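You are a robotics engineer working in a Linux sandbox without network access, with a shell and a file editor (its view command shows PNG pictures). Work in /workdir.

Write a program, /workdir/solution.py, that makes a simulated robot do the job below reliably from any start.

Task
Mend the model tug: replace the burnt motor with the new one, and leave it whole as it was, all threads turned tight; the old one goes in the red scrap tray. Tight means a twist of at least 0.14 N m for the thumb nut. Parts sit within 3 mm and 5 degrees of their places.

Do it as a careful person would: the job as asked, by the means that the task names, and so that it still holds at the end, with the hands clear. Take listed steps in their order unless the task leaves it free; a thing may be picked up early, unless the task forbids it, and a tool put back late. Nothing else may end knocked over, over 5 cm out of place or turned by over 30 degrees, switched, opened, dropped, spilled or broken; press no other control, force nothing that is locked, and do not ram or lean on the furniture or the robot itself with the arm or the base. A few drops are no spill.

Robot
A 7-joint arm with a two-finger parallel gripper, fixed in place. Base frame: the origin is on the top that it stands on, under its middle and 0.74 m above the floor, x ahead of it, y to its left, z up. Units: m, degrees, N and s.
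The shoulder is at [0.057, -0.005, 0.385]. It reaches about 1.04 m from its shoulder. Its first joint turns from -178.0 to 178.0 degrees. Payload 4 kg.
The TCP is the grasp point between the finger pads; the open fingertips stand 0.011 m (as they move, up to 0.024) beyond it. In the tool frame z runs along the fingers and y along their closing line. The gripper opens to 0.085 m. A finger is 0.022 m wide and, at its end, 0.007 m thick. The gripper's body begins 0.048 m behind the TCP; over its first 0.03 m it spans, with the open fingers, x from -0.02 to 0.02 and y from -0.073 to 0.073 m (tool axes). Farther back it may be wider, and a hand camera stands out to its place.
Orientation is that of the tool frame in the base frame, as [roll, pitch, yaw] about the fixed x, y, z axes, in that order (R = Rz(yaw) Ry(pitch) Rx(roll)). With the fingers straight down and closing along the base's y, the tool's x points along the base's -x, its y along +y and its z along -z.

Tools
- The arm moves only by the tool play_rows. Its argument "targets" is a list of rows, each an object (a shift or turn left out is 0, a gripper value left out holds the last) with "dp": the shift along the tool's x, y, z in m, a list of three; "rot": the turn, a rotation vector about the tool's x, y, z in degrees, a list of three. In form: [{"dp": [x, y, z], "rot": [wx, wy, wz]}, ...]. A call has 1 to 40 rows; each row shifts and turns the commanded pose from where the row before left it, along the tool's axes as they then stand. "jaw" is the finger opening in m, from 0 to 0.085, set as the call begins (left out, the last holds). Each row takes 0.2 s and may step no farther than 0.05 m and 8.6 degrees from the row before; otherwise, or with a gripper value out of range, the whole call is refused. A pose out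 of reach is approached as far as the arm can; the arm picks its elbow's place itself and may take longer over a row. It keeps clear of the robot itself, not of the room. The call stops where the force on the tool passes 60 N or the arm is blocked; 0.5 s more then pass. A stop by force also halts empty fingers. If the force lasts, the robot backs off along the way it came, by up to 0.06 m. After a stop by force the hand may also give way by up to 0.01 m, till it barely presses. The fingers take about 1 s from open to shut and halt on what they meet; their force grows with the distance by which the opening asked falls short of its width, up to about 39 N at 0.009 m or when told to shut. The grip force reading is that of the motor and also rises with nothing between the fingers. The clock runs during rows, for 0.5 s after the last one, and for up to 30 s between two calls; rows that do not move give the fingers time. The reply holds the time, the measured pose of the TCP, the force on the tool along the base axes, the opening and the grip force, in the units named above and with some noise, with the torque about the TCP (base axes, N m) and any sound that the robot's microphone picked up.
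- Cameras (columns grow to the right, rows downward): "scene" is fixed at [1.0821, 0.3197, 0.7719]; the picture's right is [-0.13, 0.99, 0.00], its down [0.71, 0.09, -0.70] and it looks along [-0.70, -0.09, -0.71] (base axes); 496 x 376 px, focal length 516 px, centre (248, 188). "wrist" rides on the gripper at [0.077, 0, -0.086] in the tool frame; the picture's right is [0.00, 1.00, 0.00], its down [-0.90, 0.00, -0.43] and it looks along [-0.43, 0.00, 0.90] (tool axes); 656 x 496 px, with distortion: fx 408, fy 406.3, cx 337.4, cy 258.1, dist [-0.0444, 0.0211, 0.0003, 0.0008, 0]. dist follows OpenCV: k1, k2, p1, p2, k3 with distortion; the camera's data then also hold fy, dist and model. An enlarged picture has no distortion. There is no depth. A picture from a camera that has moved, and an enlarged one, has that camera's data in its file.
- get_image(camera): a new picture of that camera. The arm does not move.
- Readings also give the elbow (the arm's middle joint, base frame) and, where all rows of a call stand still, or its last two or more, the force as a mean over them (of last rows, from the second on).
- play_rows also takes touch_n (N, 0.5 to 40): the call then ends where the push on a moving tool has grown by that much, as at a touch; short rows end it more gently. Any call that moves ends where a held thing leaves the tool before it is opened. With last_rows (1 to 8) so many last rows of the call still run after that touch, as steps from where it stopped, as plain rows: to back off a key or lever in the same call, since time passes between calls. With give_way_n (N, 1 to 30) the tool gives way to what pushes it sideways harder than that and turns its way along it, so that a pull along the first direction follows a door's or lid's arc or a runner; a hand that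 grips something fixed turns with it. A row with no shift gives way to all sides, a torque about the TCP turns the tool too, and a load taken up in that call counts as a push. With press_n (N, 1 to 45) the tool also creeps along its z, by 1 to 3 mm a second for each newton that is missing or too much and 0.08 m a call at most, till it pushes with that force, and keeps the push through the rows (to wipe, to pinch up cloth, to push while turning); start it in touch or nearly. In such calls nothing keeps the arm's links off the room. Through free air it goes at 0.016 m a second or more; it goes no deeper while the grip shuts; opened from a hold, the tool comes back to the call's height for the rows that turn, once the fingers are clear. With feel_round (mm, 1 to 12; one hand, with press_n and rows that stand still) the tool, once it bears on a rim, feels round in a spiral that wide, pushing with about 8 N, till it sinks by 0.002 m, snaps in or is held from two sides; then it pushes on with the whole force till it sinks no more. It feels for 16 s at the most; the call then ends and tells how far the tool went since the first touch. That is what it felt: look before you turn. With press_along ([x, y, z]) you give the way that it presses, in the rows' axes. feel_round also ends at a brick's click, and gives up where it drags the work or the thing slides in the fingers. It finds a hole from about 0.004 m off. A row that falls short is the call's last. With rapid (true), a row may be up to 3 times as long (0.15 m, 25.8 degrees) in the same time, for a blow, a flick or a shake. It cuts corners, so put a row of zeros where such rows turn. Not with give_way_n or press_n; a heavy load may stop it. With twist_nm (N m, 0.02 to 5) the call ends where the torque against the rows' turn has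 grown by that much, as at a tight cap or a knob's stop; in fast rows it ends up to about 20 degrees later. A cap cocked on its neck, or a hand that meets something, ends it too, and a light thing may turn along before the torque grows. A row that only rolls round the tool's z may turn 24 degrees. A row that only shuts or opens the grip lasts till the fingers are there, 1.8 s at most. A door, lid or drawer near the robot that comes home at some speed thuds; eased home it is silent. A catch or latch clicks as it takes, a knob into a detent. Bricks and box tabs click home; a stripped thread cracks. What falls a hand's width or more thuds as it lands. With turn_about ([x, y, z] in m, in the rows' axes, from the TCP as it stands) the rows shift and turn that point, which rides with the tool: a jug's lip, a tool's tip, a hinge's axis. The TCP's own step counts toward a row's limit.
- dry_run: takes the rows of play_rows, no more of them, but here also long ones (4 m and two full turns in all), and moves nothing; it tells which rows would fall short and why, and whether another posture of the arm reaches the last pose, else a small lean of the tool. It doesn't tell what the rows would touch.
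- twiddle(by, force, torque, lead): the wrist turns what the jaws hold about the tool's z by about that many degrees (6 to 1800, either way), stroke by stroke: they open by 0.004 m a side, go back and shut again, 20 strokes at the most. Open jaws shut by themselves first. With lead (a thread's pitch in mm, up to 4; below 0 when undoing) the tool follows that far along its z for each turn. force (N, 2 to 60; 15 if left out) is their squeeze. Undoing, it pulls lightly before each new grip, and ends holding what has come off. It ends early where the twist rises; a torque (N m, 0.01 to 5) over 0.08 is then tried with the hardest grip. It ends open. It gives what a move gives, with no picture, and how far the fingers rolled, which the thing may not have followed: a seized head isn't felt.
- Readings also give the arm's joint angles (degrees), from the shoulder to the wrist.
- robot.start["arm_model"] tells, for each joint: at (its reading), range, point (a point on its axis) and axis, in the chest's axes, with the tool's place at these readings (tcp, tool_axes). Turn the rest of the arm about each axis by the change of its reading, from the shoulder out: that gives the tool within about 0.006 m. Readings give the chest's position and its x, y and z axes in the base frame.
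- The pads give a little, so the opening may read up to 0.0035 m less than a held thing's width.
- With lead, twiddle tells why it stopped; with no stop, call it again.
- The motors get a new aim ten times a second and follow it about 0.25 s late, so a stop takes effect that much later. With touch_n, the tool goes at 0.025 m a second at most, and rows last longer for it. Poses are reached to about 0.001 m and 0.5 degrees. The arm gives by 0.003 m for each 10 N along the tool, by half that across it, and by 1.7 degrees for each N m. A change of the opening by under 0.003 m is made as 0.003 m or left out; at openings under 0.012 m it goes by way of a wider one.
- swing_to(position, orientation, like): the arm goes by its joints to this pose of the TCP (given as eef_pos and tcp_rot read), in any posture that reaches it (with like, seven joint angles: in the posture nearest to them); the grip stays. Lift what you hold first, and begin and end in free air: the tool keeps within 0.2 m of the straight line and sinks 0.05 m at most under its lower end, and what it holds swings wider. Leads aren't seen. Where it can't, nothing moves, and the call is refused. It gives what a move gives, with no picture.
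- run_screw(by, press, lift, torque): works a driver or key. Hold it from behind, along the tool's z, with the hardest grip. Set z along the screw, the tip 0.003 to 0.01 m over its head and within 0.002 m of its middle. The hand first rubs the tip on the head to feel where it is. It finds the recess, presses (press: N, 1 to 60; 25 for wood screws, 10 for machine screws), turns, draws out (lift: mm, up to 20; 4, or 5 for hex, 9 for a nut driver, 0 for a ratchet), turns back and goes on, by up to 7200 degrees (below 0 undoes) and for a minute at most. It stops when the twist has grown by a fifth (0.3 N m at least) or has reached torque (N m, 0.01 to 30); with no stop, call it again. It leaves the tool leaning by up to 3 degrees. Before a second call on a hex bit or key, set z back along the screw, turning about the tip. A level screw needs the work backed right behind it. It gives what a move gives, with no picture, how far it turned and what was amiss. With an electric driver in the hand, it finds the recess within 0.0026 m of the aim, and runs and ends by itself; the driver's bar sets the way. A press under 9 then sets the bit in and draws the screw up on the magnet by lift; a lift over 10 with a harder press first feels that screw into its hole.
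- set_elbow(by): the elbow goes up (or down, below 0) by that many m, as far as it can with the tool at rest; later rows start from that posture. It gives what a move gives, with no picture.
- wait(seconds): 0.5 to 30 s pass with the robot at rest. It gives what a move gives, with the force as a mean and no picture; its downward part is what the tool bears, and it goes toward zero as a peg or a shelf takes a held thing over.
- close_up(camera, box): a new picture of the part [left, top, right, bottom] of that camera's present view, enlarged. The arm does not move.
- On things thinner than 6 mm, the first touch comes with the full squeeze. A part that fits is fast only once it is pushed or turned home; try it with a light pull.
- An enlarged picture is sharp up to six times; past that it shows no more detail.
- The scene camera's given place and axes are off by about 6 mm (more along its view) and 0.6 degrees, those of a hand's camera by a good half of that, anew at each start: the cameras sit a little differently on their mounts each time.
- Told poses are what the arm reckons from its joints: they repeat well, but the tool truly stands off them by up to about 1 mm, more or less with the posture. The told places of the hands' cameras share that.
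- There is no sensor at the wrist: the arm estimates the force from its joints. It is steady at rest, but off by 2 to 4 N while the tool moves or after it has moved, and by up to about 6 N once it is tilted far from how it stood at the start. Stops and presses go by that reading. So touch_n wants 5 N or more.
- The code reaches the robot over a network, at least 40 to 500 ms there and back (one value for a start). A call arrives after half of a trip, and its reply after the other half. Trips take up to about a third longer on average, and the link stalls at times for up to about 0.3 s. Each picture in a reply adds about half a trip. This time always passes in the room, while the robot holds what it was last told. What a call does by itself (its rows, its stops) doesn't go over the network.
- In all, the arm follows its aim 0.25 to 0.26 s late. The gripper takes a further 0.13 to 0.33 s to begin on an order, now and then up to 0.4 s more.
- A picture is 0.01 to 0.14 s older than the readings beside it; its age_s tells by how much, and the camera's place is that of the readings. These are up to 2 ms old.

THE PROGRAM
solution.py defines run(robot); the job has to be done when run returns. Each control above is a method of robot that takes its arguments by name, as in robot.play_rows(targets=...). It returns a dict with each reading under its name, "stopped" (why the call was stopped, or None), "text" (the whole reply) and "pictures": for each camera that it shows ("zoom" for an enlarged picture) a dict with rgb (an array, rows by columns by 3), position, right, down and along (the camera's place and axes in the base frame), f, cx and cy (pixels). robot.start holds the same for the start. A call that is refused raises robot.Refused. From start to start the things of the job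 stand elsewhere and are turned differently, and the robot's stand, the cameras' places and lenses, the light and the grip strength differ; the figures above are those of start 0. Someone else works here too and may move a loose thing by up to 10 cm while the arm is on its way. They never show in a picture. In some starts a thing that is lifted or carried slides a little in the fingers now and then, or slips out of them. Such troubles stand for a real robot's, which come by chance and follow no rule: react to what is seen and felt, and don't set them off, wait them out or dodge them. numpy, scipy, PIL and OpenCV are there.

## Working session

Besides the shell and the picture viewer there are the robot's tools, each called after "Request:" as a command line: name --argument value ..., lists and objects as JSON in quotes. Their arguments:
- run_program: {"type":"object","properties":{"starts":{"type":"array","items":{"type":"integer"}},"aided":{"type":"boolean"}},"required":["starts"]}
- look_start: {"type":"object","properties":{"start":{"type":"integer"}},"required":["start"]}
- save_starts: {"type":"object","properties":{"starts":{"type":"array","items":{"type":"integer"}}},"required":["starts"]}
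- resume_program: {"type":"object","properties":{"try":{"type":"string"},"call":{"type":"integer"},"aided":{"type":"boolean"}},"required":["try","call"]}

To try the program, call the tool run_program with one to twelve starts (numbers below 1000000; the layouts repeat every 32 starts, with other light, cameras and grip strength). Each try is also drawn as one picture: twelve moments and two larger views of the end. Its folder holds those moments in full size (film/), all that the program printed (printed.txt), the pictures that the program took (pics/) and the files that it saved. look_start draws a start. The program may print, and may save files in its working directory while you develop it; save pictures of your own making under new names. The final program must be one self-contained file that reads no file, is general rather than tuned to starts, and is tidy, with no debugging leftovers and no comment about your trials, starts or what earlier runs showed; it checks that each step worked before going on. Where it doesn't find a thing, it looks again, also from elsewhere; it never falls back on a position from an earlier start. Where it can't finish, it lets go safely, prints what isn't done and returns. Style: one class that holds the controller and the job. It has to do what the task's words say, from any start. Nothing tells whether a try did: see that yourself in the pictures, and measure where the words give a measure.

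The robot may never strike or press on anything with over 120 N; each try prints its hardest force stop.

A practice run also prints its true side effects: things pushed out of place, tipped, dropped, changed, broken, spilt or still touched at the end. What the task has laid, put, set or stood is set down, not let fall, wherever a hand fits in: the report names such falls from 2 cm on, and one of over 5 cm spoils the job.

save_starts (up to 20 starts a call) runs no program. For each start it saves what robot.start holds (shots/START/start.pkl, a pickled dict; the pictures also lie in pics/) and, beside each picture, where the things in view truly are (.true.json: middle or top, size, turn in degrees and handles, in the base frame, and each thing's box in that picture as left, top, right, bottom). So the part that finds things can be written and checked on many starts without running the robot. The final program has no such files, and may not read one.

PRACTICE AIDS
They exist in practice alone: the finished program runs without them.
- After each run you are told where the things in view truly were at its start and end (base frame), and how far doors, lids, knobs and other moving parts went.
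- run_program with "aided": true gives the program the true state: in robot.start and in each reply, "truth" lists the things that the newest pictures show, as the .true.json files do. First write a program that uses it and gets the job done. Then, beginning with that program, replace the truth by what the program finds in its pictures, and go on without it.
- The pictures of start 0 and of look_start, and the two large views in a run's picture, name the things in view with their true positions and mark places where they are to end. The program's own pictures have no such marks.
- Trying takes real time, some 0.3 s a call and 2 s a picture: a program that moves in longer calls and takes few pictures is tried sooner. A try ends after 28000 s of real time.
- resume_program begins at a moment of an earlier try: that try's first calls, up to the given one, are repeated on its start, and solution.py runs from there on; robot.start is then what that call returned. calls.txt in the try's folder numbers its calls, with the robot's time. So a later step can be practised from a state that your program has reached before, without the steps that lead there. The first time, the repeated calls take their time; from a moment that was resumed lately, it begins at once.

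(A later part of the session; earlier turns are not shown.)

```bash
cd /workdir && sed -n 1,470p src/f_robot.py
```

```text
# ---------------------------------------------------------------- the robot and its job

STRIDE, RETREAT, ELBOW_SWING = 0.035, 0.07, 0.24
PITCH = 1.0 * MM
THREAD = 6.0 * MM
STROKE = 315
NUT_WIDTH, NUT_OPENING = 21 * MM, 33 * MM
# Heights over its seat (mm) at which a part is lined up; the last is just clear of what it goes onto.
STATIONS = {"deckhouse": (60, 13), "wheelhouse": (22, 12), "funnel": (23, 13), "clamp": (32, 22),
            "new motor": (25, 15), "fore nut": (18, 8), "aft nut": (18, 8)}
# Half the length, half the width and the range of heights of the room on top of a thing.
DECKS = {"hull": (0.14, 0.05, 0.06, 0.2), "deckhouse": (0.064, 0.029, 0.025, 0.055)}
DECK_BERTHS = {"fore nut": pose(0.086, 0, 0.079), "aft nut": pose(-0.086, 0, 0.079)}


class TugMender:
    """Keeps track of where every thing is, moves the arm and does the job.

    InterruptedError tells of a mishap after which a step is tried again;
    any other error ends the job.
    """

    def __init__(self, robot):
        self.robot = robot
        self.world = {}
        self.missing = {}
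        self.held, self.load, self.width = None, {}, 0.0
        self.mount, self.board = np.eye(4), None
        self.bare = np.zeros(CELLS.shape[:2], bool)
        self.fixtures, self.keep_out = [(ROBOT_STAND, np.eye(4))], []
        self.shunned, self.cramped, self.sides = [], False, [0, 130, -130]
        self.note(robot.start)
        self.aim = self.tool

    # ------------------------------------------------------------ the job

    def run(self):
        steps = [("find the tug, the tray and the new motor", self.survey),
                 ("take the deckhouse off", lambda: self.move_deckhouse("aside")),
                 ("take the fore nut off", lambda: self.bring("fore nut", "aside")),
                 ("take the aft nut off", lambda: self.bring("aft nut", "aside")),
                 ("take the clamp off", lambda: self.bring("clamp", "aside")),
                 ("lay the burnt motor in the tray", lambda: self.bring("burnt motor", "tray")),
                 ("put the new motor in", lambda: self.bring("new motor", "seat")),
                 ("put the clamp back", lambda: self.bring("clamp", "seat")),
                 ("screw the fore nut on", lambda: self.screw_on("fore nut")),
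                 ("screw the aft nut on", lambda: self.screw_on("aft nut")),
                 ("tighten the nuts", self.tighten_nuts),
                 ("put the deckhouse back", lambda: self.move_deckhouse("seat"))]
        for index, (_, step) in enumerate(steps):
            try:
                self.insist(step, 4)
            except Exception as reason:
                print(f"Stopped: {reason}. Not done:", "; ".join(words for words, _ in steps[index:]))
                break
        else:
            print("The tug is mended.")
        self.stand_clear()

    def insist(self, step, times):
        """Tries a step till it passes without a mishap."""
        for _ in range(times):
            try:
                self.find_missing()
                return step()
            except InterruptedError as mishap:
                print(f"Trying again: {mishap}.")
        raise RuntimeError("the same step failed too often")

    def survey(self):
        """Finds the tug, sets the hand camera right by it and finds the tray and the new motor."""
        scene, tug = self.spot_tug()
        self.board, self.keep_out = tug, [(LEAFLET, tug), (SHELF, tug)]
        self.world = {"hull": tug}
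        for name, (parent, seat) in SEATS.items():
            if name != "new motor":
                self.world[name] = self.world[parent] @ seat
        self.pass_mast()
        self.unwind()
        self.fly([at_height(self.aim, 0.32)])
        self.travel(tug @ pose(z=0.32, roll=180), 0.085)
        views = [self.look()]
        score, closer = find_tug(views[0], tug)
        if score < 0.4:
            raise InterruptedError("the tug is not where it seemed to be")
        for yaw in (-80, 80, 0):
            self.travel(closer @ pose(z=0.215, roll=180, yaw=yaw))
            views.append(self.look())
        mount, exact, misfit = calibrate(views, closer)
        if misfit > 1.2:
            raise InterruptedError("the views of the tug don't agree")
        self.mount, self.board = mount, exact
        self.relocate("hull", exact)
        self.fixtures += [(BOARD, exact), (TABLE, exact)]
        self.keep_out = [(LEAFLET, exact), (SHELF, exact)]
        self.bare = np.any([mat_in_view(view, carry(exact, CELLS)) for view in views], 0)
        scene.at = exact @ inverse(tug) @ scene.at
        for name in ("tray", "new motor"):
            at = best(guess for view in (scene, views[0]) for guess in self.sightings([view], name, (BOARD, exact)))[1]
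            self.missing[name] = (exact if at is None else at, {})

    def spot_tug(self):
        """A view from afar and the tug's pose in it; the arm swings aside to give other views."""
        for swing in (0, 50, -100, 150, -200):
            if swing:
                self.travel(shifted(pose(yaw=swing) @ shifted(self.aim, -SHOULDER), SHOULDER))
            for camera in ("scene", "wrist"):
                view = self.look(camera)
                score, tug = find_tug(view)
                if score > 0.6:
                    return view, tug
        raise RuntimeError("the tug is nowhere to be seen")

    def move_deckhouse(self, where):
        self.bring("deckhouse", where)
        for name in ("wheelhouse", "funnel"):
            self.bring(name, "seat")

    def stand_clear(self):
        """Sets down what is held and lifts the open hand away."""
        try:
            if self.held:
                self.put(self.held, *self.plan(self.held, None)[1:])
        except Exception as mishap:
            print(f"Setting down on the spot: {mishap}.")
        try:
            if self.held:
                self.lower(at_height(self.aim, MAT_TOP), (8,))
                self.let_go(self.width + 0.012)
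            self.fly([at_height(self.aim, max(0.26, self.aim[2, 3]))])
        except (InterruptedError, self.robot.Refused) as mishap:
            print(f"The hand may not be clear: {mishap}.")

    # ------------------------------------------------------------ bringing things to their places

    def bring(self, name, where):
        """Gets a thing to its seat, into the tray, aside or apart from the rest, by way of other grips if need be."""
        failures, clearings = 0, 0
        for _ in range(14):
            try:
                if not self.held:
                    self.find_missing()
                    if self.is_at(name, where):
                        return
                    if self.on_stud(name):
                        self.unscrew(name)
                stuck = self.held and (self.missing or failures > 1)
                move = self.plan(name, None if stuck else where)
                if move:
                    if not self.held:
                        self.pick(name, move[0])
                    self.put(name, *move[1:])
                    if stuck:
                        self.lose(name)
                elif where == "apart":
                    return
                elif not self.drag(name):
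                    clearings += 1
                    if clearings > 3:
                        break
                    self.make_way(name)
                failures = 0
            except InterruptedError as mishap:
                failures = failures + 1 if self.held else 0
                print(f"Trying again: {mishap}.")
        raise RuntimeError(f"the {name} would not go to its place")

    def is_at(self, name, where):
        at = self.world[name]
        if where == "tray":
            inside = carry(inverse(self.world["tray"]) @ at, PARTS[name].form.outer)
            return (abs(inside[:, :2]) < (0.058, 0.043)).all() and inside[:, 2].min() < TRAY_FLOOR + 0.004
        if where == "aside":
            berthed = name in DECK_BERTHS and distance(at, self.world["hull"] @ DECK_BERTHS[name]) < 0.012
            return tipped(name, at) < 3 and (berthed or height_range(name, at)[0] < MAT_TOP + 0.002)
        if where == "apart":
            return all(gap(PARTS[name].form, at, PARTS[other].form, place, 0.04) >= 0.04
                       for other, place in self.obstacles(name).items() if PARTS[other].pinches)
        if name in STUDS:
            return self.on_stud(name)
        off, angle = mismatch(name, at, self.seat_of(name))
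        return off < 2.2 * MM and angle < 3.5

    def on_stud(self, name):
        if name not in STUDS:
            return False
        at = inverse(self.seat_of(name)) @ self.world[name]
        return np.linalg.norm(at[:2, 3]) < 3 * MM and abs(at[2, 3] - THREAD / 2) < THREAD and lean(at) < 15

    def seat_of(self, name):
        parent, seat = SEATS[name]
        return self.world[parent] @ seat

    def places(self, name, at, where):
        """Where a thing may be put from a pose: (cost, the thing that it is put on or None, pose on that)."""
        thing = PARTS[name]
        ways = [turn @ rest for rest in thing.rests if round(lean(rest)) % 90 == 0 for turn in ROUND]
        if where == "seat":
            parent, seat = SEATS[name]
            return [(0, parent, raised(seat, THREAD * (name in STUDS)) @ twin) for twin in thing.twins]
        if where == "tray":
            return [(abs(x) + tipped(name, way) / 2, "tray", resting(thing.form, pose(x * MM) @ way, TRAY_FLOOR))
                    for way in ways for x in (0, -15, 15) if abs(way[2, 0]) < 0.5]
        if where == "aside" and name in DECK_BERTHS and at[2, 3] > DECK_TOP:
            return [(0, "hull", DECK_BERTHS[name] @ twin) for twin in thing.twins]
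        steepest = {"aside": 1, "apart": 1, "more upright": tipped(name, at) - 40, "mat": 181}[where]
        ways = [way for way in ways if tipped(name, way) < steepest]
        spots = free_spots(name, at, ways, self.obstacles(name), self.board, self.bare)
        return [(cost, None, spot) for cost, spot in spots]

    def plan(self, name, where):
        """The easiest move that the arm can make: (grip, the thing to put it on, pose on that), or None.

        It leads to the goal, or else to a spot on the mat with a way on; what is held may go to any spot.
        """
        self.unwind()
        ways_on = [(where, None), ("more upright", where), ("mat", where)]
        for goals in ways_on * bool(where) + [("mat", None)] * bool(self.held):
            move = self.easiest_move(name, self.things()[name], self.held and self.grip(), *goals, ask_arm=True)
            if move:
                return move
        if self.held:
            raise RuntimeError(f"there is no room to set the {name} down")
        return None

    def easiest_move(self, name, at, hold, where, then=None, ask_arm=False):
        """The easiest move for which the hand has room, from a pose and any grip or a given hold, or None.

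        If a later goal is named, the thing has to get on to that from its place, or at least be set more upright.
        """
        places = self.places(name, at, where)
        grips = [hold] if hold else grips_for(name, at) if places else []
        if not (places and grips):
            return None
        poses = np.array([self.placed(parent, place) for _, parent, place in places])
        starts = np.array([at @ grip.at for grip in grips])
        ends = poses[:, None] @ np.array([inverse(grip.twin) @ grip.at for grip in grips])
        rolls = self.roll_now() if hold else last_joint(starts)
        costs, drops = placing_costs(name, poses, grips, ends, rolls, where == "seat", self.board)
        costs += np.add.outer([cost for cost, *_ in places], [grip.cost for grip in grips])
        costs += 0 if hold else strain(starts, 66, self.board) + self.aversion(starts)
        can_pick = cache(lambda index: hold or self.access(name, at, grips[index], slanting=True))
        can_stay = cache(lambda goal: where == "seat" or self.fits(name, poses[goal]))
        leads_on = cache(lambda goal: not then or any(self.easiest_move(name, poses[goal], None, later)
                                                      for later in (then, "more upright")))
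        left, dead_ends, refusals = np.isfinite(costs), np.zeros(len(poses), bool), 0
        pairs = (divmod(flat, len(grips)) for flat in np.argsort(costs, None)[:left.sum()])
        for goal, index in islice(((goal, index) for goal, index in pairs
                                   if left[goal, index] and can_pick(index) and can_stay(goal)), 2000):
            grip, (_, parent, place) = grips[index], places[goal]
            if refusals > 25 or not self.access(name, poses[goal] @ inverse(grip.twin), grip, drops[goal, index]):
                continue
            if not leads_on(goal):
                dead_ends[goal], same_face = True, poses[:, 2, :3] @ poses[goal, 2, :3] > 0.9
                left[dead_ends | same_face & (dead_ends[same_face].sum() >= 40)] = False
            elif not ask_arm or self.reaches([starts[index]] * (not hold) + [ends[goal, index]]):
                return grip, parent, place @ inverse(grip.twin)
            else:
                end_too_far = hold or self.reaches([starts[index]])
                left &= ~(alike(ends, ends[goal, index]) if end_too_far else alike(starts, starts[index]))
                refusals += 1
        return None

    def grip(self):
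        return SimpleNamespace(at=inverse(self.load[self.held]), twin=np.eye(4), width=self.width, cost=0.0)

    def placed(self, parent, place):
        return self.world[parent] @ place if parent else place

    def aversion(self, tools):
        """Extra cost of grips like those that have failed."""
        failures = sum(alike(tools, other) for other in self.shunned)
        return np.where(failures < 3, 15 * failures, np.inf)

    def access(self, name, at, grip, drop=0.0, slanting=False):
        """How the hand gets to a thing at a pose and away: (its opening, the way out), or None.

        The way out is straight up or else, if it may be slanting, back along the fingers or flatter still.
        """
        others = self.obstacles(name)
        things = others | {other: at @ place for other, place in self.group(name).items()}
        tool = raised(at @ grip.at, drop)
        if not self.has_room([(hand_shapes(round(grip.width / MM))[1], tool)], others, MM):
            return None
        for way in [UP] + [-tool[:3, 2], unit(-tool[:3, 2] * (1, 1, 0.3))] * slanting:
            shifts = [way * share * RETREAT for share in (0, 0.15, 0.35, 0.65, 1)]
            shifts += [shifts[-1] + UP * height for height in (0.04, 0.08) if way is not UP]
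            load = [(PARTS[name].form, shifted(at, shift)) for shift in shifts[2:]]
            if at[2, 3] > DECK_TOP or self.riders(name) or self.has_room(load, others, 2 * MM, wary=False):
                for opening in np.minimum(grip.width + np.array([0.016, 0.008]), 0.085):
                    hand = hand_shapes(round(opening / MM))[1]
                    if self.has_room([(hand, shifted(tool, shift)) for shift in shifts], things, MM):
                        return opening, way
        return None

    def fits(self, name, at):
        return self.has_room([(PARTS[name].form, raised(at, 3 * MM))], self.obstacles(name), 2 * MM, wary=False)

    def obstacles(self, name):
        """All that is in the way of a thing; what is missing may still be where it was."""
        things = self.world | {other: last @ place for last, group in self.missing.values()
                               for other, place in group.items()}
        return {other: at for other, at in things.items() if other not in self.group(name)}

    def has_room(self, shapes, things, margin, wary=True):
        obstacles = [(PARTS[name].form, at) for name, at in things.items()] + self.fixtures + self.keep_out * wary
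        return all(gap(*placed, *obstacle, margin) >= margin for placed in shapes for obstacle in obstacles)

    def reaches(self, tools):
        """Asks the arm whether it gets to some poses in turn, each from above."""
        path, joint = [self.aim], self.joint
        for tool in tools:
            path += between(path[-1], raised(tool, 0.08), joint, 6) + [tool, raised(tool, 0.08)]
            joint = last_joint(tool)
        try:
            return "would fall short" not in self.robot.dry_run(targets=rows_through(path))
        except self.robot.Refused:
            return False

    def pick(self, name, grip):
        """Grips a thing and draws it out of where it sits."""
        planned = self.world[name] @ grip.at
        opening, way = self.access(name, self.world[name], grip, slanting=True)
        hover = way * (self.headroom(name, planned, grip.width) if way is UP else RETREAT)
        self.shunned.append(planned)
        self.travel(shifted(planned, hover), opening)
        view = self.look()
        if name in self.riders("hull"):
            self.follow("hull", view)
        self.follow(name, view)
        tool = self.world[name] @ grip.at
        if distance(tool, planned) > 4 * MM or turn_between(tool, planned) > 6:
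            raise InterruptedError(f"the {name} has moved")
        self.align(shifted(tool, hover))
        if self.lower(tool, (10, 10), way=way) > 1.5 * MM:
            self.move([shifted(tool, hover)])
            self.lose(name)
            raise InterruptedError(f"the fingers met something beside the {name}")
        self.align(tool)
        self.set_jaw(0.0)
        if abs(self.opening - grip.width) > 5 * MM:
            self.set_jaw(opening)
            self.move([shifted(tool, hover)])
            self.lose(name)
            raise InterruptedError(f"the fingers did not close on the {name}")
        score, at = track(self.look(), name, self.world[name], self.world)
        if score > SURE:
            self.relocate(name, at)
        self.take_up(name)
        if self.lift(UP * 0.015 if way is UP else hover, 3 * MM, 14):
            self.lower(tool, (14,), way=way)
            self.let_go(opening)
            self.move([shifted(tool, hover)])
            raise InterruptedError(f"the {name} does not come up")
        self.shunned.pop()

    def put(self, name, parent, place):
        """Lines the held thing up, sets it down by feel, lets go and sees where it stands."""
        seated = parent == SEATS[name][0] and distance(place, SEATS[name][1]) < 0.01
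        stations = np.multiply(STATIONS[name] if seated else (25,), MM)

        def tool(height):
            return raised(self.placed(parent, place), height) @ inverse(self.load[name])

        self.travel(tool(stations[0]))
        for height in stations:
            if self.lower(tool(height), (8, 8)) > 2 * MM:
                raise InterruptedError(f"the {name} met something on its way in")
            view = self.look()
            if parent and in_sight(view, parent, self.things()) > 0.2:
                self.follow(parent, view)
            if not self.follow_load(view) and seated:
                raise InterruptedError(f"the {name} can't be made out between the fingers")
            self.align(tool(height), 3 if seated else 1)
        floor = height_range(name, self.placed(parent, place))[0]
        drop = max(0.0, floor - lowest_tip(tool(0), self.width))
        short = self.lower(tool(drop), (8, 20) if seated else (7, 7), 0.004)
        if short > (1.8 if seated else 5) * MM:
            self.bare &= np.linalg.norm(carry(self.board, CELLS) - tool(0)[:3, 3], axis=-1) > 0.05
            raise InterruptedError(f"the {name} stops {short / MM:.0f} mm short of its place")
        access = self.access(name, self.placed(parent, place), self.grip(), drop + MM)
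        self.let_go(access[0] if access else self.width + 0.008)
        self.relocate(name, self.placed(parent, place))
        self.fly([raised(self.aim, self.headroom(name, self.aim, self.width))])
        view = self.look()
        if parent:
            self.follow(parent, view)
        for other in self.group(name):
            self.follow(other, view)
        if not (parent or self.riders(name)):
            self.relocate(name, right_way_round([view], name, self.world[name], self.world))

    def drag(self, name):
        """Draws a thing that can't be gripped into the open, under the shut fingertips; tells if there was a way."""
        tool, shift = self.plan_drag(name)
        if tool is None:
            return False
        self.travel(raised(tool, RETREAT), 0.0)
        self.relocate(name, shifted(self.world[name], shift))
        self.lose(name)
        if self.lower(tool, (8, 8), 0.004) < 3 * MM:
            self.move([raised(self.aim, -3 * MM)])
            self.move([shifted(self.aim, shift)], 0.004)
        self.fly([raised(self.aim, RETREAT)])
        return True

    def plan_drag(self, name):
        """Where to press on a thing, and the shift along its level that gives it the most room."""
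        form, at, others = PARTS[name].form, self.world[name], self.obstacles(name)
        shapes = [(PARTS[other].form, place) for other, place in others.items()] + self.fixtures + self.keep_out
        level = height_range(name, at)[0] - MM

        def room(shift):
            return min(gap(form, shifted(at, shift + UP * 0.05), *placed, 0.04) for placed in shapes)

        shifts = [length * pose(yaw=yaw)[:3, 0] for length, yaw in product((0.035, 0.07), range(0, 360, 20))]
        shifts = [shift for shift in shifts if room(shift) > room(0)
                  and borne(others, name, at[:3, 3] + shift, level, MM)
                  and all(self.fits(name, shifted(at, shift * share)) for share in (0.25, 0.5, 0.75, 1))]
        shifts.sort(key=lambda shift: 0.2 * abs(carry(inverse(self.board), at[:3, 3] + shift)[1]) - room(shift))
        for shift, tool in product(shifts[:6], presses_for(name, at, self.board)):
            hands = [(hand_shapes(0)[1], shifted(tool, shift * k / 4 + UP * rise))
                     for k in range(5) for rise in (0, 0.03, RETREAT)]
            end = shifted(tool, shift)
            if strain(end, 66, self.board) < np.inf and self.has_room(hands, others, 2 * MM) and self.reaches([tool, end]):
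                return tool, shift
        return None, None

    def make_way(self, name):
        """Gives the hand more room round a thing that it can't get at, and has it sought anew from another side."""
        for other in ("deckhouse", "clamp"):
            if other != name and other in self.world and self.is_at(other, "aside"):
                self.bring(other, "apart")
        self.keep_out[0] = LEAFLET, self.board @ pose(y=0.02)
        self.sides = self.sides[1:] + self.sides[:1]
        self.lose(name)

    def headroom(self, name, tool, width):
        """How far a tool has to rise for its fingers to be well above a thing."""
        top = max(height_range(other, self.world[other])[1] for other in self.group(name))
        return max(0.035, top + 0.015 - lowest_tip(tool, width))

    def take_up(self, name):
        self.load = {other: inverse(self.tool) @ self.world.pop(other) for other in self.group(name)}
        self.held, self.width = name, self.opening

    def let_go(self, opening):
        self.world, self.held, self.load = self.things(), None, {}
        self.set_jaw(min(opening, 0.085))

    # ------------------------------------------------------------ the nuts

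    def over_nut(self, name, height, yaw):
        """The tool's pose for turning a nut that stands so high on its stud.

        The light hull creeps along with the fingers, so they aim a little towards where it first stood.
        """
        x, y, z = self.seat_of(name)[:3, 3]
        back = np.clip((self.board @ SEATS[name][1])[:2, 3] - (x, y), -0.4 * MM, 0.4 * MM)
        return pose(*back + (x, y), z + height - 2 * MM + tip_reach(NUT_WIDTH), roll=180, yaw=yaw)

    def see_nut(self, name):
        """Measures the hull anew, and how far up its stud a nut stands."""
        view = self.look()
        self.follow("hull", view)
        score, at = best(refit([view], name, raised(self.seat_of(name), z * MM), self.world, (0.2, 0.2, 2, 0, 0, 0))
                         for z in (0, 2, 4, 6))
        if score < SURE:
```

```bash
cd /workdir && sed -n 470,867p src/f_robot.py
```

```text
        if score < SURE:
            self.lose(name)
            raise InterruptedError(f"the {name} is not on its stud")
        self.world[name] = at
        return at[2, 3] - self.seat_of(name)[2, 3]

    def straddle_nut(self, name):
        """Brings the open fingers down round a nut; returns how far up its stud it stands."""
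        self.unwind()
        yaw = bearing(self.seat_of(name)[:3, 3] - SHOULDER) + np.clip(self.roll_now(), -120, 120)
        self.travel(self.over_nut(name, 0.035, yaw), NUT_OPENING)
        height = self.see_nut(name)
        self.align(self.over_nut(name, 0.035, yaw), 1)
        if self.lower(self.over_nut(name, height, yaw), (10, 10)) > 2 * MM:
            raise InterruptedError(f"the fingers met something beside the {name}")
        return height

    def grip_nut(self, name, height, joint, press):
        """Winds the open hand to an angle of the last joint, shuts it on a nut and bears down with press (N).

        Returns the nut's height, as reckoned from the turns so far unless the picture tells otherwise.
        """
        self.roll(self.joint - joint)
        seen = self.see_nut(name)
        height = np.clip(height, seen - 0.7 * MM, seen + 0.7 * MM)
        self.align(self.over_nut(name, height, twist(self.aim)), 2)
        self.set_jaw(0.0)
        if abs(self.opening - NUT_WIDTH) > 2.5 * MM:
            self.set_jaw(NUT_OPENING)
            raise InterruptedError(f"the fingers did not close on the {name}")
        if press:
            self.move([raised(self.aim, -0.3 * MM * press)])
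        return height

    def release_nut(self, press):
        if press:
            self.move([raised(self.aim, 0.3 * MM * press)], jaw=NUT_OPENING)
        self.set_jaw(NUT_OPENING)

    def pull_nut(self, name):
        """Tries the gripped nut with a light pull: holds it if it comes off, else lets it go; tells which."""
        start = self.tool
        self.take_up(name)
        if self.lift(UP * 0.008, 0.5 * MM, 7):
            self.lower(start, (10,))
            self.let_go(NUT_OPENING)
        return bool(self.held)

    def unscrew(self, name):
        """Turns a nut off its stud and ends holding it."""
        height = self.straddle_nut(name)
        height = height if height > MM else 0.0
        for _ in range(14):
            press = 10 if height < 0.5 * MM else 0
            height = self.grip_nut(name, height, -STROKE / 2, press) + STROKE / 360 * PITCH
            self.roll(-STROKE, PITCH)
            self.world[name] = raised(self.seat_of(name), min(height, THREAD))
            if height > THREAD + 0.1 * MM and self.pull_nut(name):
                return
            self.release_nut(press)
        raise RuntimeError(f"the {name} does not come off")

    def screw_on(self, name):
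        """Sets a nut on its stud and runs it down till it is nearly home."""
        self.bring(name, "seat")
        height = self.straddle_nut(name)
        height = THREAD if height > THREAD - MM else height
        if height < THREAD / 2:
            self.grip_nut(name, height, self.joint, 0)
            if self.pull_nut(name):
                self.put(name, *self.plan(name, None)[1:])
                self.lose(name)
                raise InterruptedError(f"the {name} slid down its stud without taking the thread")
        for _ in range(11):
            if height < 0.5 * MM:
                return
            height = self.grip_nut(name, height, STROKE / 2, 5)
            angle = np.clip(45 * ((height - 0.2 * MM) / PITCH * 8 // 1), 0, STROKE)
            self.roll(angle, PITCH)
            height -= angle / 360 * PITCH
            self.release_nut(5)
        self.bring(name, "aside")
        raise InterruptedError(f"the {name} does not take the thread")

    def tighten_nuts(self):
        """Tightens the nuts by turns till one is found tight already, since the clamp rocks on the motor."""
        for visit, name in enumerate(["aft nut", "fore nut"] * 4):
            if self.tighten(name) < 90 and visit > 1:
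                return
        raise RuntimeError("the nuts don't stay tight")

    def tighten(self, name):
        """Turns a nut in small steps till its corners prise the fingers apart; returns the angle.

        Against the full grip that takes some 0.3 N m, once the fingers lie on the nut's narrowest width.
        """
        height = self.straddle_nut(name)
        for stroke in range(4):
            self.grip_nut(name, height, STROKE / 2, 10)
            openings = [self.opening]
            for angle in range(13, STROKE, 13):
                self.roll(13, PITCH)
                openings.append(self.opening)
                low = np.flatnonzero(np.less(openings, min(openings) + 0.2 * MM))[-1]
                bedded = max(openings[:low + 1]) - openings[low] > 0.6 * MM
                if self.opening - openings[low] > (0.6 if bedded else 1.2) * MM:
                    self.release_nut(10)
                    return stroke * STROKE + angle
            self.release_nut(10)
        raise RuntimeError(f"the {name} turns without getting tight")

    # ------------------------------------------------------------ knowing where things are

    def things(self):
        return self.world | {name: self.tool @ at for name, at in self.load.items()}

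    def riders(self, name):
        """The things that stand on the hull or the deckhouse, and so move along with it."""
        things, (length, beam, low, high) = self.things(), DECKS.get(name, (0, 0, 0, 0))
        aboard = {other: (inverse(things[name]) @ things[other])[:3, 3]
                  for other in (self.load if name == self.held else self.world)}
        return [other for other, (x, y, z) in aboard.items() if abs(x) < length and abs(y) < beam and low < z < high]

    def group(self, name):
        """A thing and its riders, with their poses in its frame."""
        things = self.things()
        return {other: inverse(things[name]) @ things[other] for other in [name] + self.riders(name)}

    def relocate(self, name, at):
        self.world.update({other: at @ place for other, place in self.group(name).items()})

    def lose(self, name):
        group = self.group(name)
        self.missing[name] = (self.world[name], group)
        for other in group:
            del self.world[other]

    def look(self, camera="wrist"):
        view = develop(self.note(self.robot.get_image(camera=camera))["pictures"][camera], self.tool)
        if camera == "wrist":
            view.at = view.told @ self.mount
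            fingers = hand_shapes(round(self.opening / MM))[0]
            view.screens = [(fingers, self.tool, 1.5 * MM), (ROBOT_STAND, np.eye(4), 0)]
        return view

    def look_at(self, point, away, joint):
        """A view of a point from about so far away, with the last joint near an angle."""
        self.unwind()
        yaw = bearing(point - SHOULDER)
        tools = np.array([pose(*point, 0, tilt, yaw) @ pose(roll=180, yaw=joint + more) @ pose(z=-away - back)
                          for tilt, more, back in product(range(-30, 51, 10), range(-180, 180, 30), (0, 0.04, 0.08))])
        shapes = blockers(self.world, None) + [(ROBOT_STAND, np.eye(4), 0.015)]
        blind = [any(hidden(point[None], carry(tool, HAND_CAMERA), *placed)[0] for placed in shapes) for tool in tools]
        costs = (strain(tools, 55, self.board) + 0.4 * abs(wrap(last_joint(tools) - joint)) + 80 * np.array(blind)
                 + 500 * np.linalg.norm(tools[:, :3, 3] - point, axis=1))
        for index in np.argsort(costs)[:40]:
            if self.has_room([(hand_shapes(85)[1], tools[index])], self.world, 0.015) and self.reaches([tools[index]]):
                with suppress(InterruptedError):
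                    self.travel(tools[index], 0.085)
                break
        return self.look()

    def follow(self, name, view):
        """Measures anew a thing that should be about where it was."""
        score, at = track(view, name, self.world[name], self.things())
        if score < SURE:
            self.lose(name)
            raise InterruptedError(f"the {name} is not where it was")
        self.relocate(name, boss_right([view], name, at, self.things()) if name in STUDS else at)

    def follow_load(self, view):
        score, at = track_held(view, self.held, self.tool @ self.load[self.held], self.things())
        if score > SURE - 0.05:
            self.load = {other: inverse(self.tool) @ at @ place for other, place in self.group(self.held).items()}
        return score > SURE - 0.05

    def find_missing(self):
        for _ in range(12):
            if not self.missing:
                return
            self.locate(next(iter(self.missing)))
        raise RuntimeError("things keep going astray")

    def locate(self, name):
        """Seeks a thing where it last was, then farther and farther off, and makes sure of it from two sides."""
        last, group = self.missing[name]
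        size = np.linalg.norm(PARTS[name].form.high)
        for joint in self.sides:
            unseen, mistakes = self.hiding_places(last), []
            while len(unseen):
                view = self.look_at(unseen[0], 0.2, joint)
                shapes = [(form, at, 0.008) for form, at, _ in blockers(self.world, name) + view.screens]
                unseen = unseen[1:][~unblocked(view, unseen[1:], shapes, 60)]
                score, guess = best(found for found in self.sightings([view], name, (BOARD, self.board), last)
                                    if all(distance(found[1], wrong) > 0.015 for wrong in mistakes))
                if score < SURE - 0.05:
                    continue
                mistakes.append(guess)
                views = [self.look_at(guess[:3, 3], 0.06 + size, joint + turn) for turn in (50, -50)]
                area = PARTS[name].form, guess
                found = self.sightings(views, name, area, guess) + self.sightings(views[::-1], name, area)
                score, at = shake(views, name, *best(found), self.world)
                if score > SURE + 0.05:
                    at = right_way_round(views, name, at, self.world)
                    del self.missing[name]
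                    self.world.update({other: at @ place for other, place in (group | {name: np.eye(4)}).items()})
                    return self.review(views, name)
        raise RuntimeError(f"the {name} is nowhere to be seen")

    def hiding_places(self, last):
        """Free points on and round the board, beginning with the one where a thing last was."""
        points = carry(self.board, SEARCH_GRID)
        for placed in [(ROBOT_STAND, np.eye(4))] + [(PARTS[name].form, at) for name, at in self.world.items()]:
            points = points[clearance(points, *placed) > 0.008]
        first = at_height(last, np.clip(last[2, 3], 0.02, 0.08))[:3, 3]
        return np.r_[[first], points[np.argsort(np.linalg.norm(points - first, axis=1))]]

    def sightings(self, views, name, area, near=None):
        """Where a thing may be in some views: anywhere, fallen from a pose, or on its seat."""
        found = seek(views, name, self.world, area)
        if near is not None and PARTS[name].pinches:
            found.append(fallen(views, name, near, self.world))
        found = [(score, at) for score, at in found if not buried(name, at, self.fixtures)]
        if name in SEATS and SEATS[name][0] in self.world and self.seat_is_free(name):
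            found.append(refit(views, name, self.seat_of(name), self.world, IN_PLACE))
        return found

    def seat_is_free(self, name):
        return all(distance(at, self.seat_of(name)) > 0.004 for at in self.world.values())

    def review(self, views, found):
        """Checks the other things that some views should show."""
        for name in list(self.world):
            if name in self.world and name != found:
                view = max(views, key=lambda view: in_sight(view, name, self.world))
                if in_sight(view, name, self.world) > 0.5:
                    score, at = track(view, name, self.world[name], self.world)
                    if score < SURE - 0.05:
                        self.lose(name)
                    elif distance(at, self.world[name]) > 2 * MM:
                        self.relocate(name, at)

    # ------------------------------------------------------------ moving

    def note(self, reply):
        if "eef_pos" in reply:
            self.reply = reply
            self.tool = pose(*reply["eef_pos"], *reply["tcp_rot"])
            self.opening, self.joint = reply["opening"], reply["joint angles"][6]
        return reply

    def play(self, rows, end, **options):
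        """Plays rows that lead to a pose; tells whether a touch or twist that was watched for ended them."""
        for first in range(0, len(rows), 40):
            reply = self.note(self.robot.play_rows(targets=rows[first:first + 40], **options))
            stop, short = reply["stopped"], any(key.startswith("out of reach") for key in reply)
            if stop or short:
                break
        astray = distance(self.tool, end) > 0.008 or turn_between(self.tool, end) > 5
        if astray and not (stop or short):
            self.swing(self.tool, reply["joint angles"])
        self.aim = self.tool if stop or short or astray else end
        self.cramped |= astray and not stop
        if self.held and (self.opening < self.width - 0.004 or "left the tool" in (stop or "")):
            name = self.held
            self.let_go(self.width + 0.016)
            self.lose(name)
            self.note(self.robot.wait(seconds=1.5))
            raise InterruptedError(f"the {name} slipped out of the fingers")
        if stop and options.keys() & {"touch_n", "twist_nm"}:
            return True
        if stop or astray:
            raise InterruptedError(stop or "the arm did not get there")
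        return False

    def move(self, path, step=STRIDE, **options):
        return self.play(rows_through(in_steps(self.aim, path, step, 8.0)), path[-1], **options)

    def roll_now(self):
        """The tool's roll as last_joint reckons it, on the side to which the last joint is wound."""
        return self.joint + wrap(last_joint(self.tool) - self.joint)

    def roll(self, angle, pitch=0.0, **options):
        """Turns the tool about its axis, following a thread of this pitch."""
        count, sink = int(abs(angle) / 24) + 1, pitch * angle / 360
        return self.play([{"dp": [0, 0, float(sink / count)], "rot": [0, 0, float(angle / count)]}] * count,
                         self.aim @ pose(z=sink, yaw=angle), **options)

    def set_jaw(self, opening):
        self.play([{}], self.aim, jaw=float(opening))

    def travel(self, target, opening=None):
        """Goes straight up, across no higher than it takes to clear everything, and straight down.

        The fingers are set to the opening only once they are clear.
        """
        jaw = {} if opening is None else {"jaw": float(opening)}
        turn = abs(last_joint(target) - self.joint) + turn_between(self.aim, target) / 4
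        way = between(self.aim, target, self.joint, int(max(distance(self.aim, target) / 0.03, turn / 15)) + 1)
        shapes = [(hand_shapes(round(width / MM))[1], np.eye(4)) for width in (self.opening, *jaw.values())]
        shapes += [(PARTS[name].form, at) for name, at in self.load.items()]
        level = max(self.aim[2, 3], target[2, 3], 0.2 * bool(self.missing))
        for tool in way:
            level = next((z for z in np.arange(level, 0.28, 0.005) if self.has_room(
                [(form, at_height(tool, z) @ at) for form, at in shapes], self.world, 0.012)), level)
        if level > self.aim[2, 3] + MM:
            self.fly([at_height(self.aim, level)])
        self.fly([at_height(tool, level) for tool in way], **jaw)
        if jaw and abs(self.opening - opening) > 0.003:
            self.set_jaw(opening)
        if level > target[2, 3] + MM:
            self.fly([target])

    def fly(self, path, **options):
        """Moves through free air, with stops to raise the elbow before it swings out or comes near the furniture."""
        steps = in_steps(self.aim, path, STRIDE, 8.0)[1:]
        while steps:
            swing, room = self.arm_outlook(steps)
            if swing.max() > ELBOW_SWING or room.min() < 0:
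                self.note(self.robot.set_elbow(by=0.3))
                swing, room = self.arm_outlook(steps)
            fine = (swing[1:] < max(ELBOW_SWING, swing[1] + 0.05)) & (room[1:] > min(0, room[0] - 3 * MM))
            count = np.argmin(np.r_[fine, False])
            if not count:
                self.cramped = True
                raise InterruptedError("the arm has no room to go on")
            self.move(steps[:count], **options)
            steps = steps[count:]

    def arm_outlook(self, steps):
        """For now and for each step: how far the elbow is off its highest place, and what room the arm has."""
        elbows, wrists = forecast(self.robot.start["arm_model"], self.reply, [self.tool] + steps)
        links = np.r_[np.linspace(SHOULDER[None], elbows, 12), np.linspace(elbows, wrists, 12)]
        rooms = [clearance(links.reshape(-1, 3), *placed).reshape(len(links), -1).min(0) for placed in self.keep_out]
        return (np.linalg.norm(elbows - SHOULDER - high_elbow(wrists - SHOULDER), axis=1),
                np.min(rooms + [elbows[:, 2] - 0.25], 0) - ARM_RADIUS)

    def swing(self, target, like):
        """Goes to a pose by the joints, into a posture like some angles; tells whether there was a way."""
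        turn = Rotation.from_matrix(target[:3, :3]).as_euler("xyz", degrees=True)
        with suppress(self.robot.Refused):
            self.note(self.robot.swing_to(position=target[:3, 3].tolist(), orientation=turn.tolist(), like=like))
            self.aim = self.tool
            return True
        return False

    def pass_mast(self):
        """Brings the arm to the front of the robot's mast if its forearm lies behind it."""
        elbow, end = np.array(self.reply["elbow"]), wrist(self.tool)
        if bearing(end) > 90 and wrap(bearing(SHOULDER + end - elbow) - bearing(MAST - elbow)) > 0:
            for reach, height, like in ROUND_THE_MAST:
                if not self.swing(pose(*SHOULDER, yaw=like[0]) @ pose(reach, 0, height, 180, 0, like[6]), like):
                    raise InterruptedError("the arm finds no way past its mast")
            self.cramped = True

    def unwind(self):
        """Swings the arm into its plain posture, high over the tug, if it is cramped or its wrist has turned over."""
        if self.cramped or abs(self.reply["joint angles"][4]) > 100:
            with suppress(InterruptedError):
                self.fly([at_height(self.aim, 0.4)])
            self.cramped = False
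            heading = float(bearing(self.board[:3, 3] - SHOULDER))
            ahead = pose(*SHOULDER, yaw=heading)
            for tilt, yaw in product((0, 30, 55), (0, 60, -60)):
                home = ahead @ pose(0.44 + 0.0027 * tilt, 0, 0.015, 0, -tilt) @ pose(roll=180, yaw=yaw)
                if self.swing(home, [heading, 20, 0, 100, 0, 60 - tilt, yaw]):
                    return

    def align(self, target, times=3):
        """Steers by the measured pose till the tool stands at a target close by."""
        for _ in range(times):
            miss = target[:3, 3] - self.tool[:3, 3]
            if np.linalg.norm(miss * (1, 1, 0.5)) < 0.4 * MM and turn_between(target, self.tool) < 0.4:
                return
            self.aim = self.tool
            self.move([target], 0.01)

    def lower(self, target, forces, beyond=0.0, way=UP):
        """Sinks by feel as deep as a target, or a little beyond, pushing with each force in turn.

        It goes against the way out; returns how far is left.
        """
        def left():
            return (self.tool - target)[:3, 3] @ way

        for force in forces:
            end = shifted(self.aim, -way * (left() + beyond))
            if left() < 1.2 * MM or not self.move([end], 0.003 if beyond else 0.005, touch_n=force):
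                break
        return left()

    def lift(self, shift, step, force):
        """Draws the held thing out; tells whether it is held back."""
        return self.move([shifted(self.aim, shift)], step, touch_n=force)


def run(robot):
    TugMender(robot).run()
```

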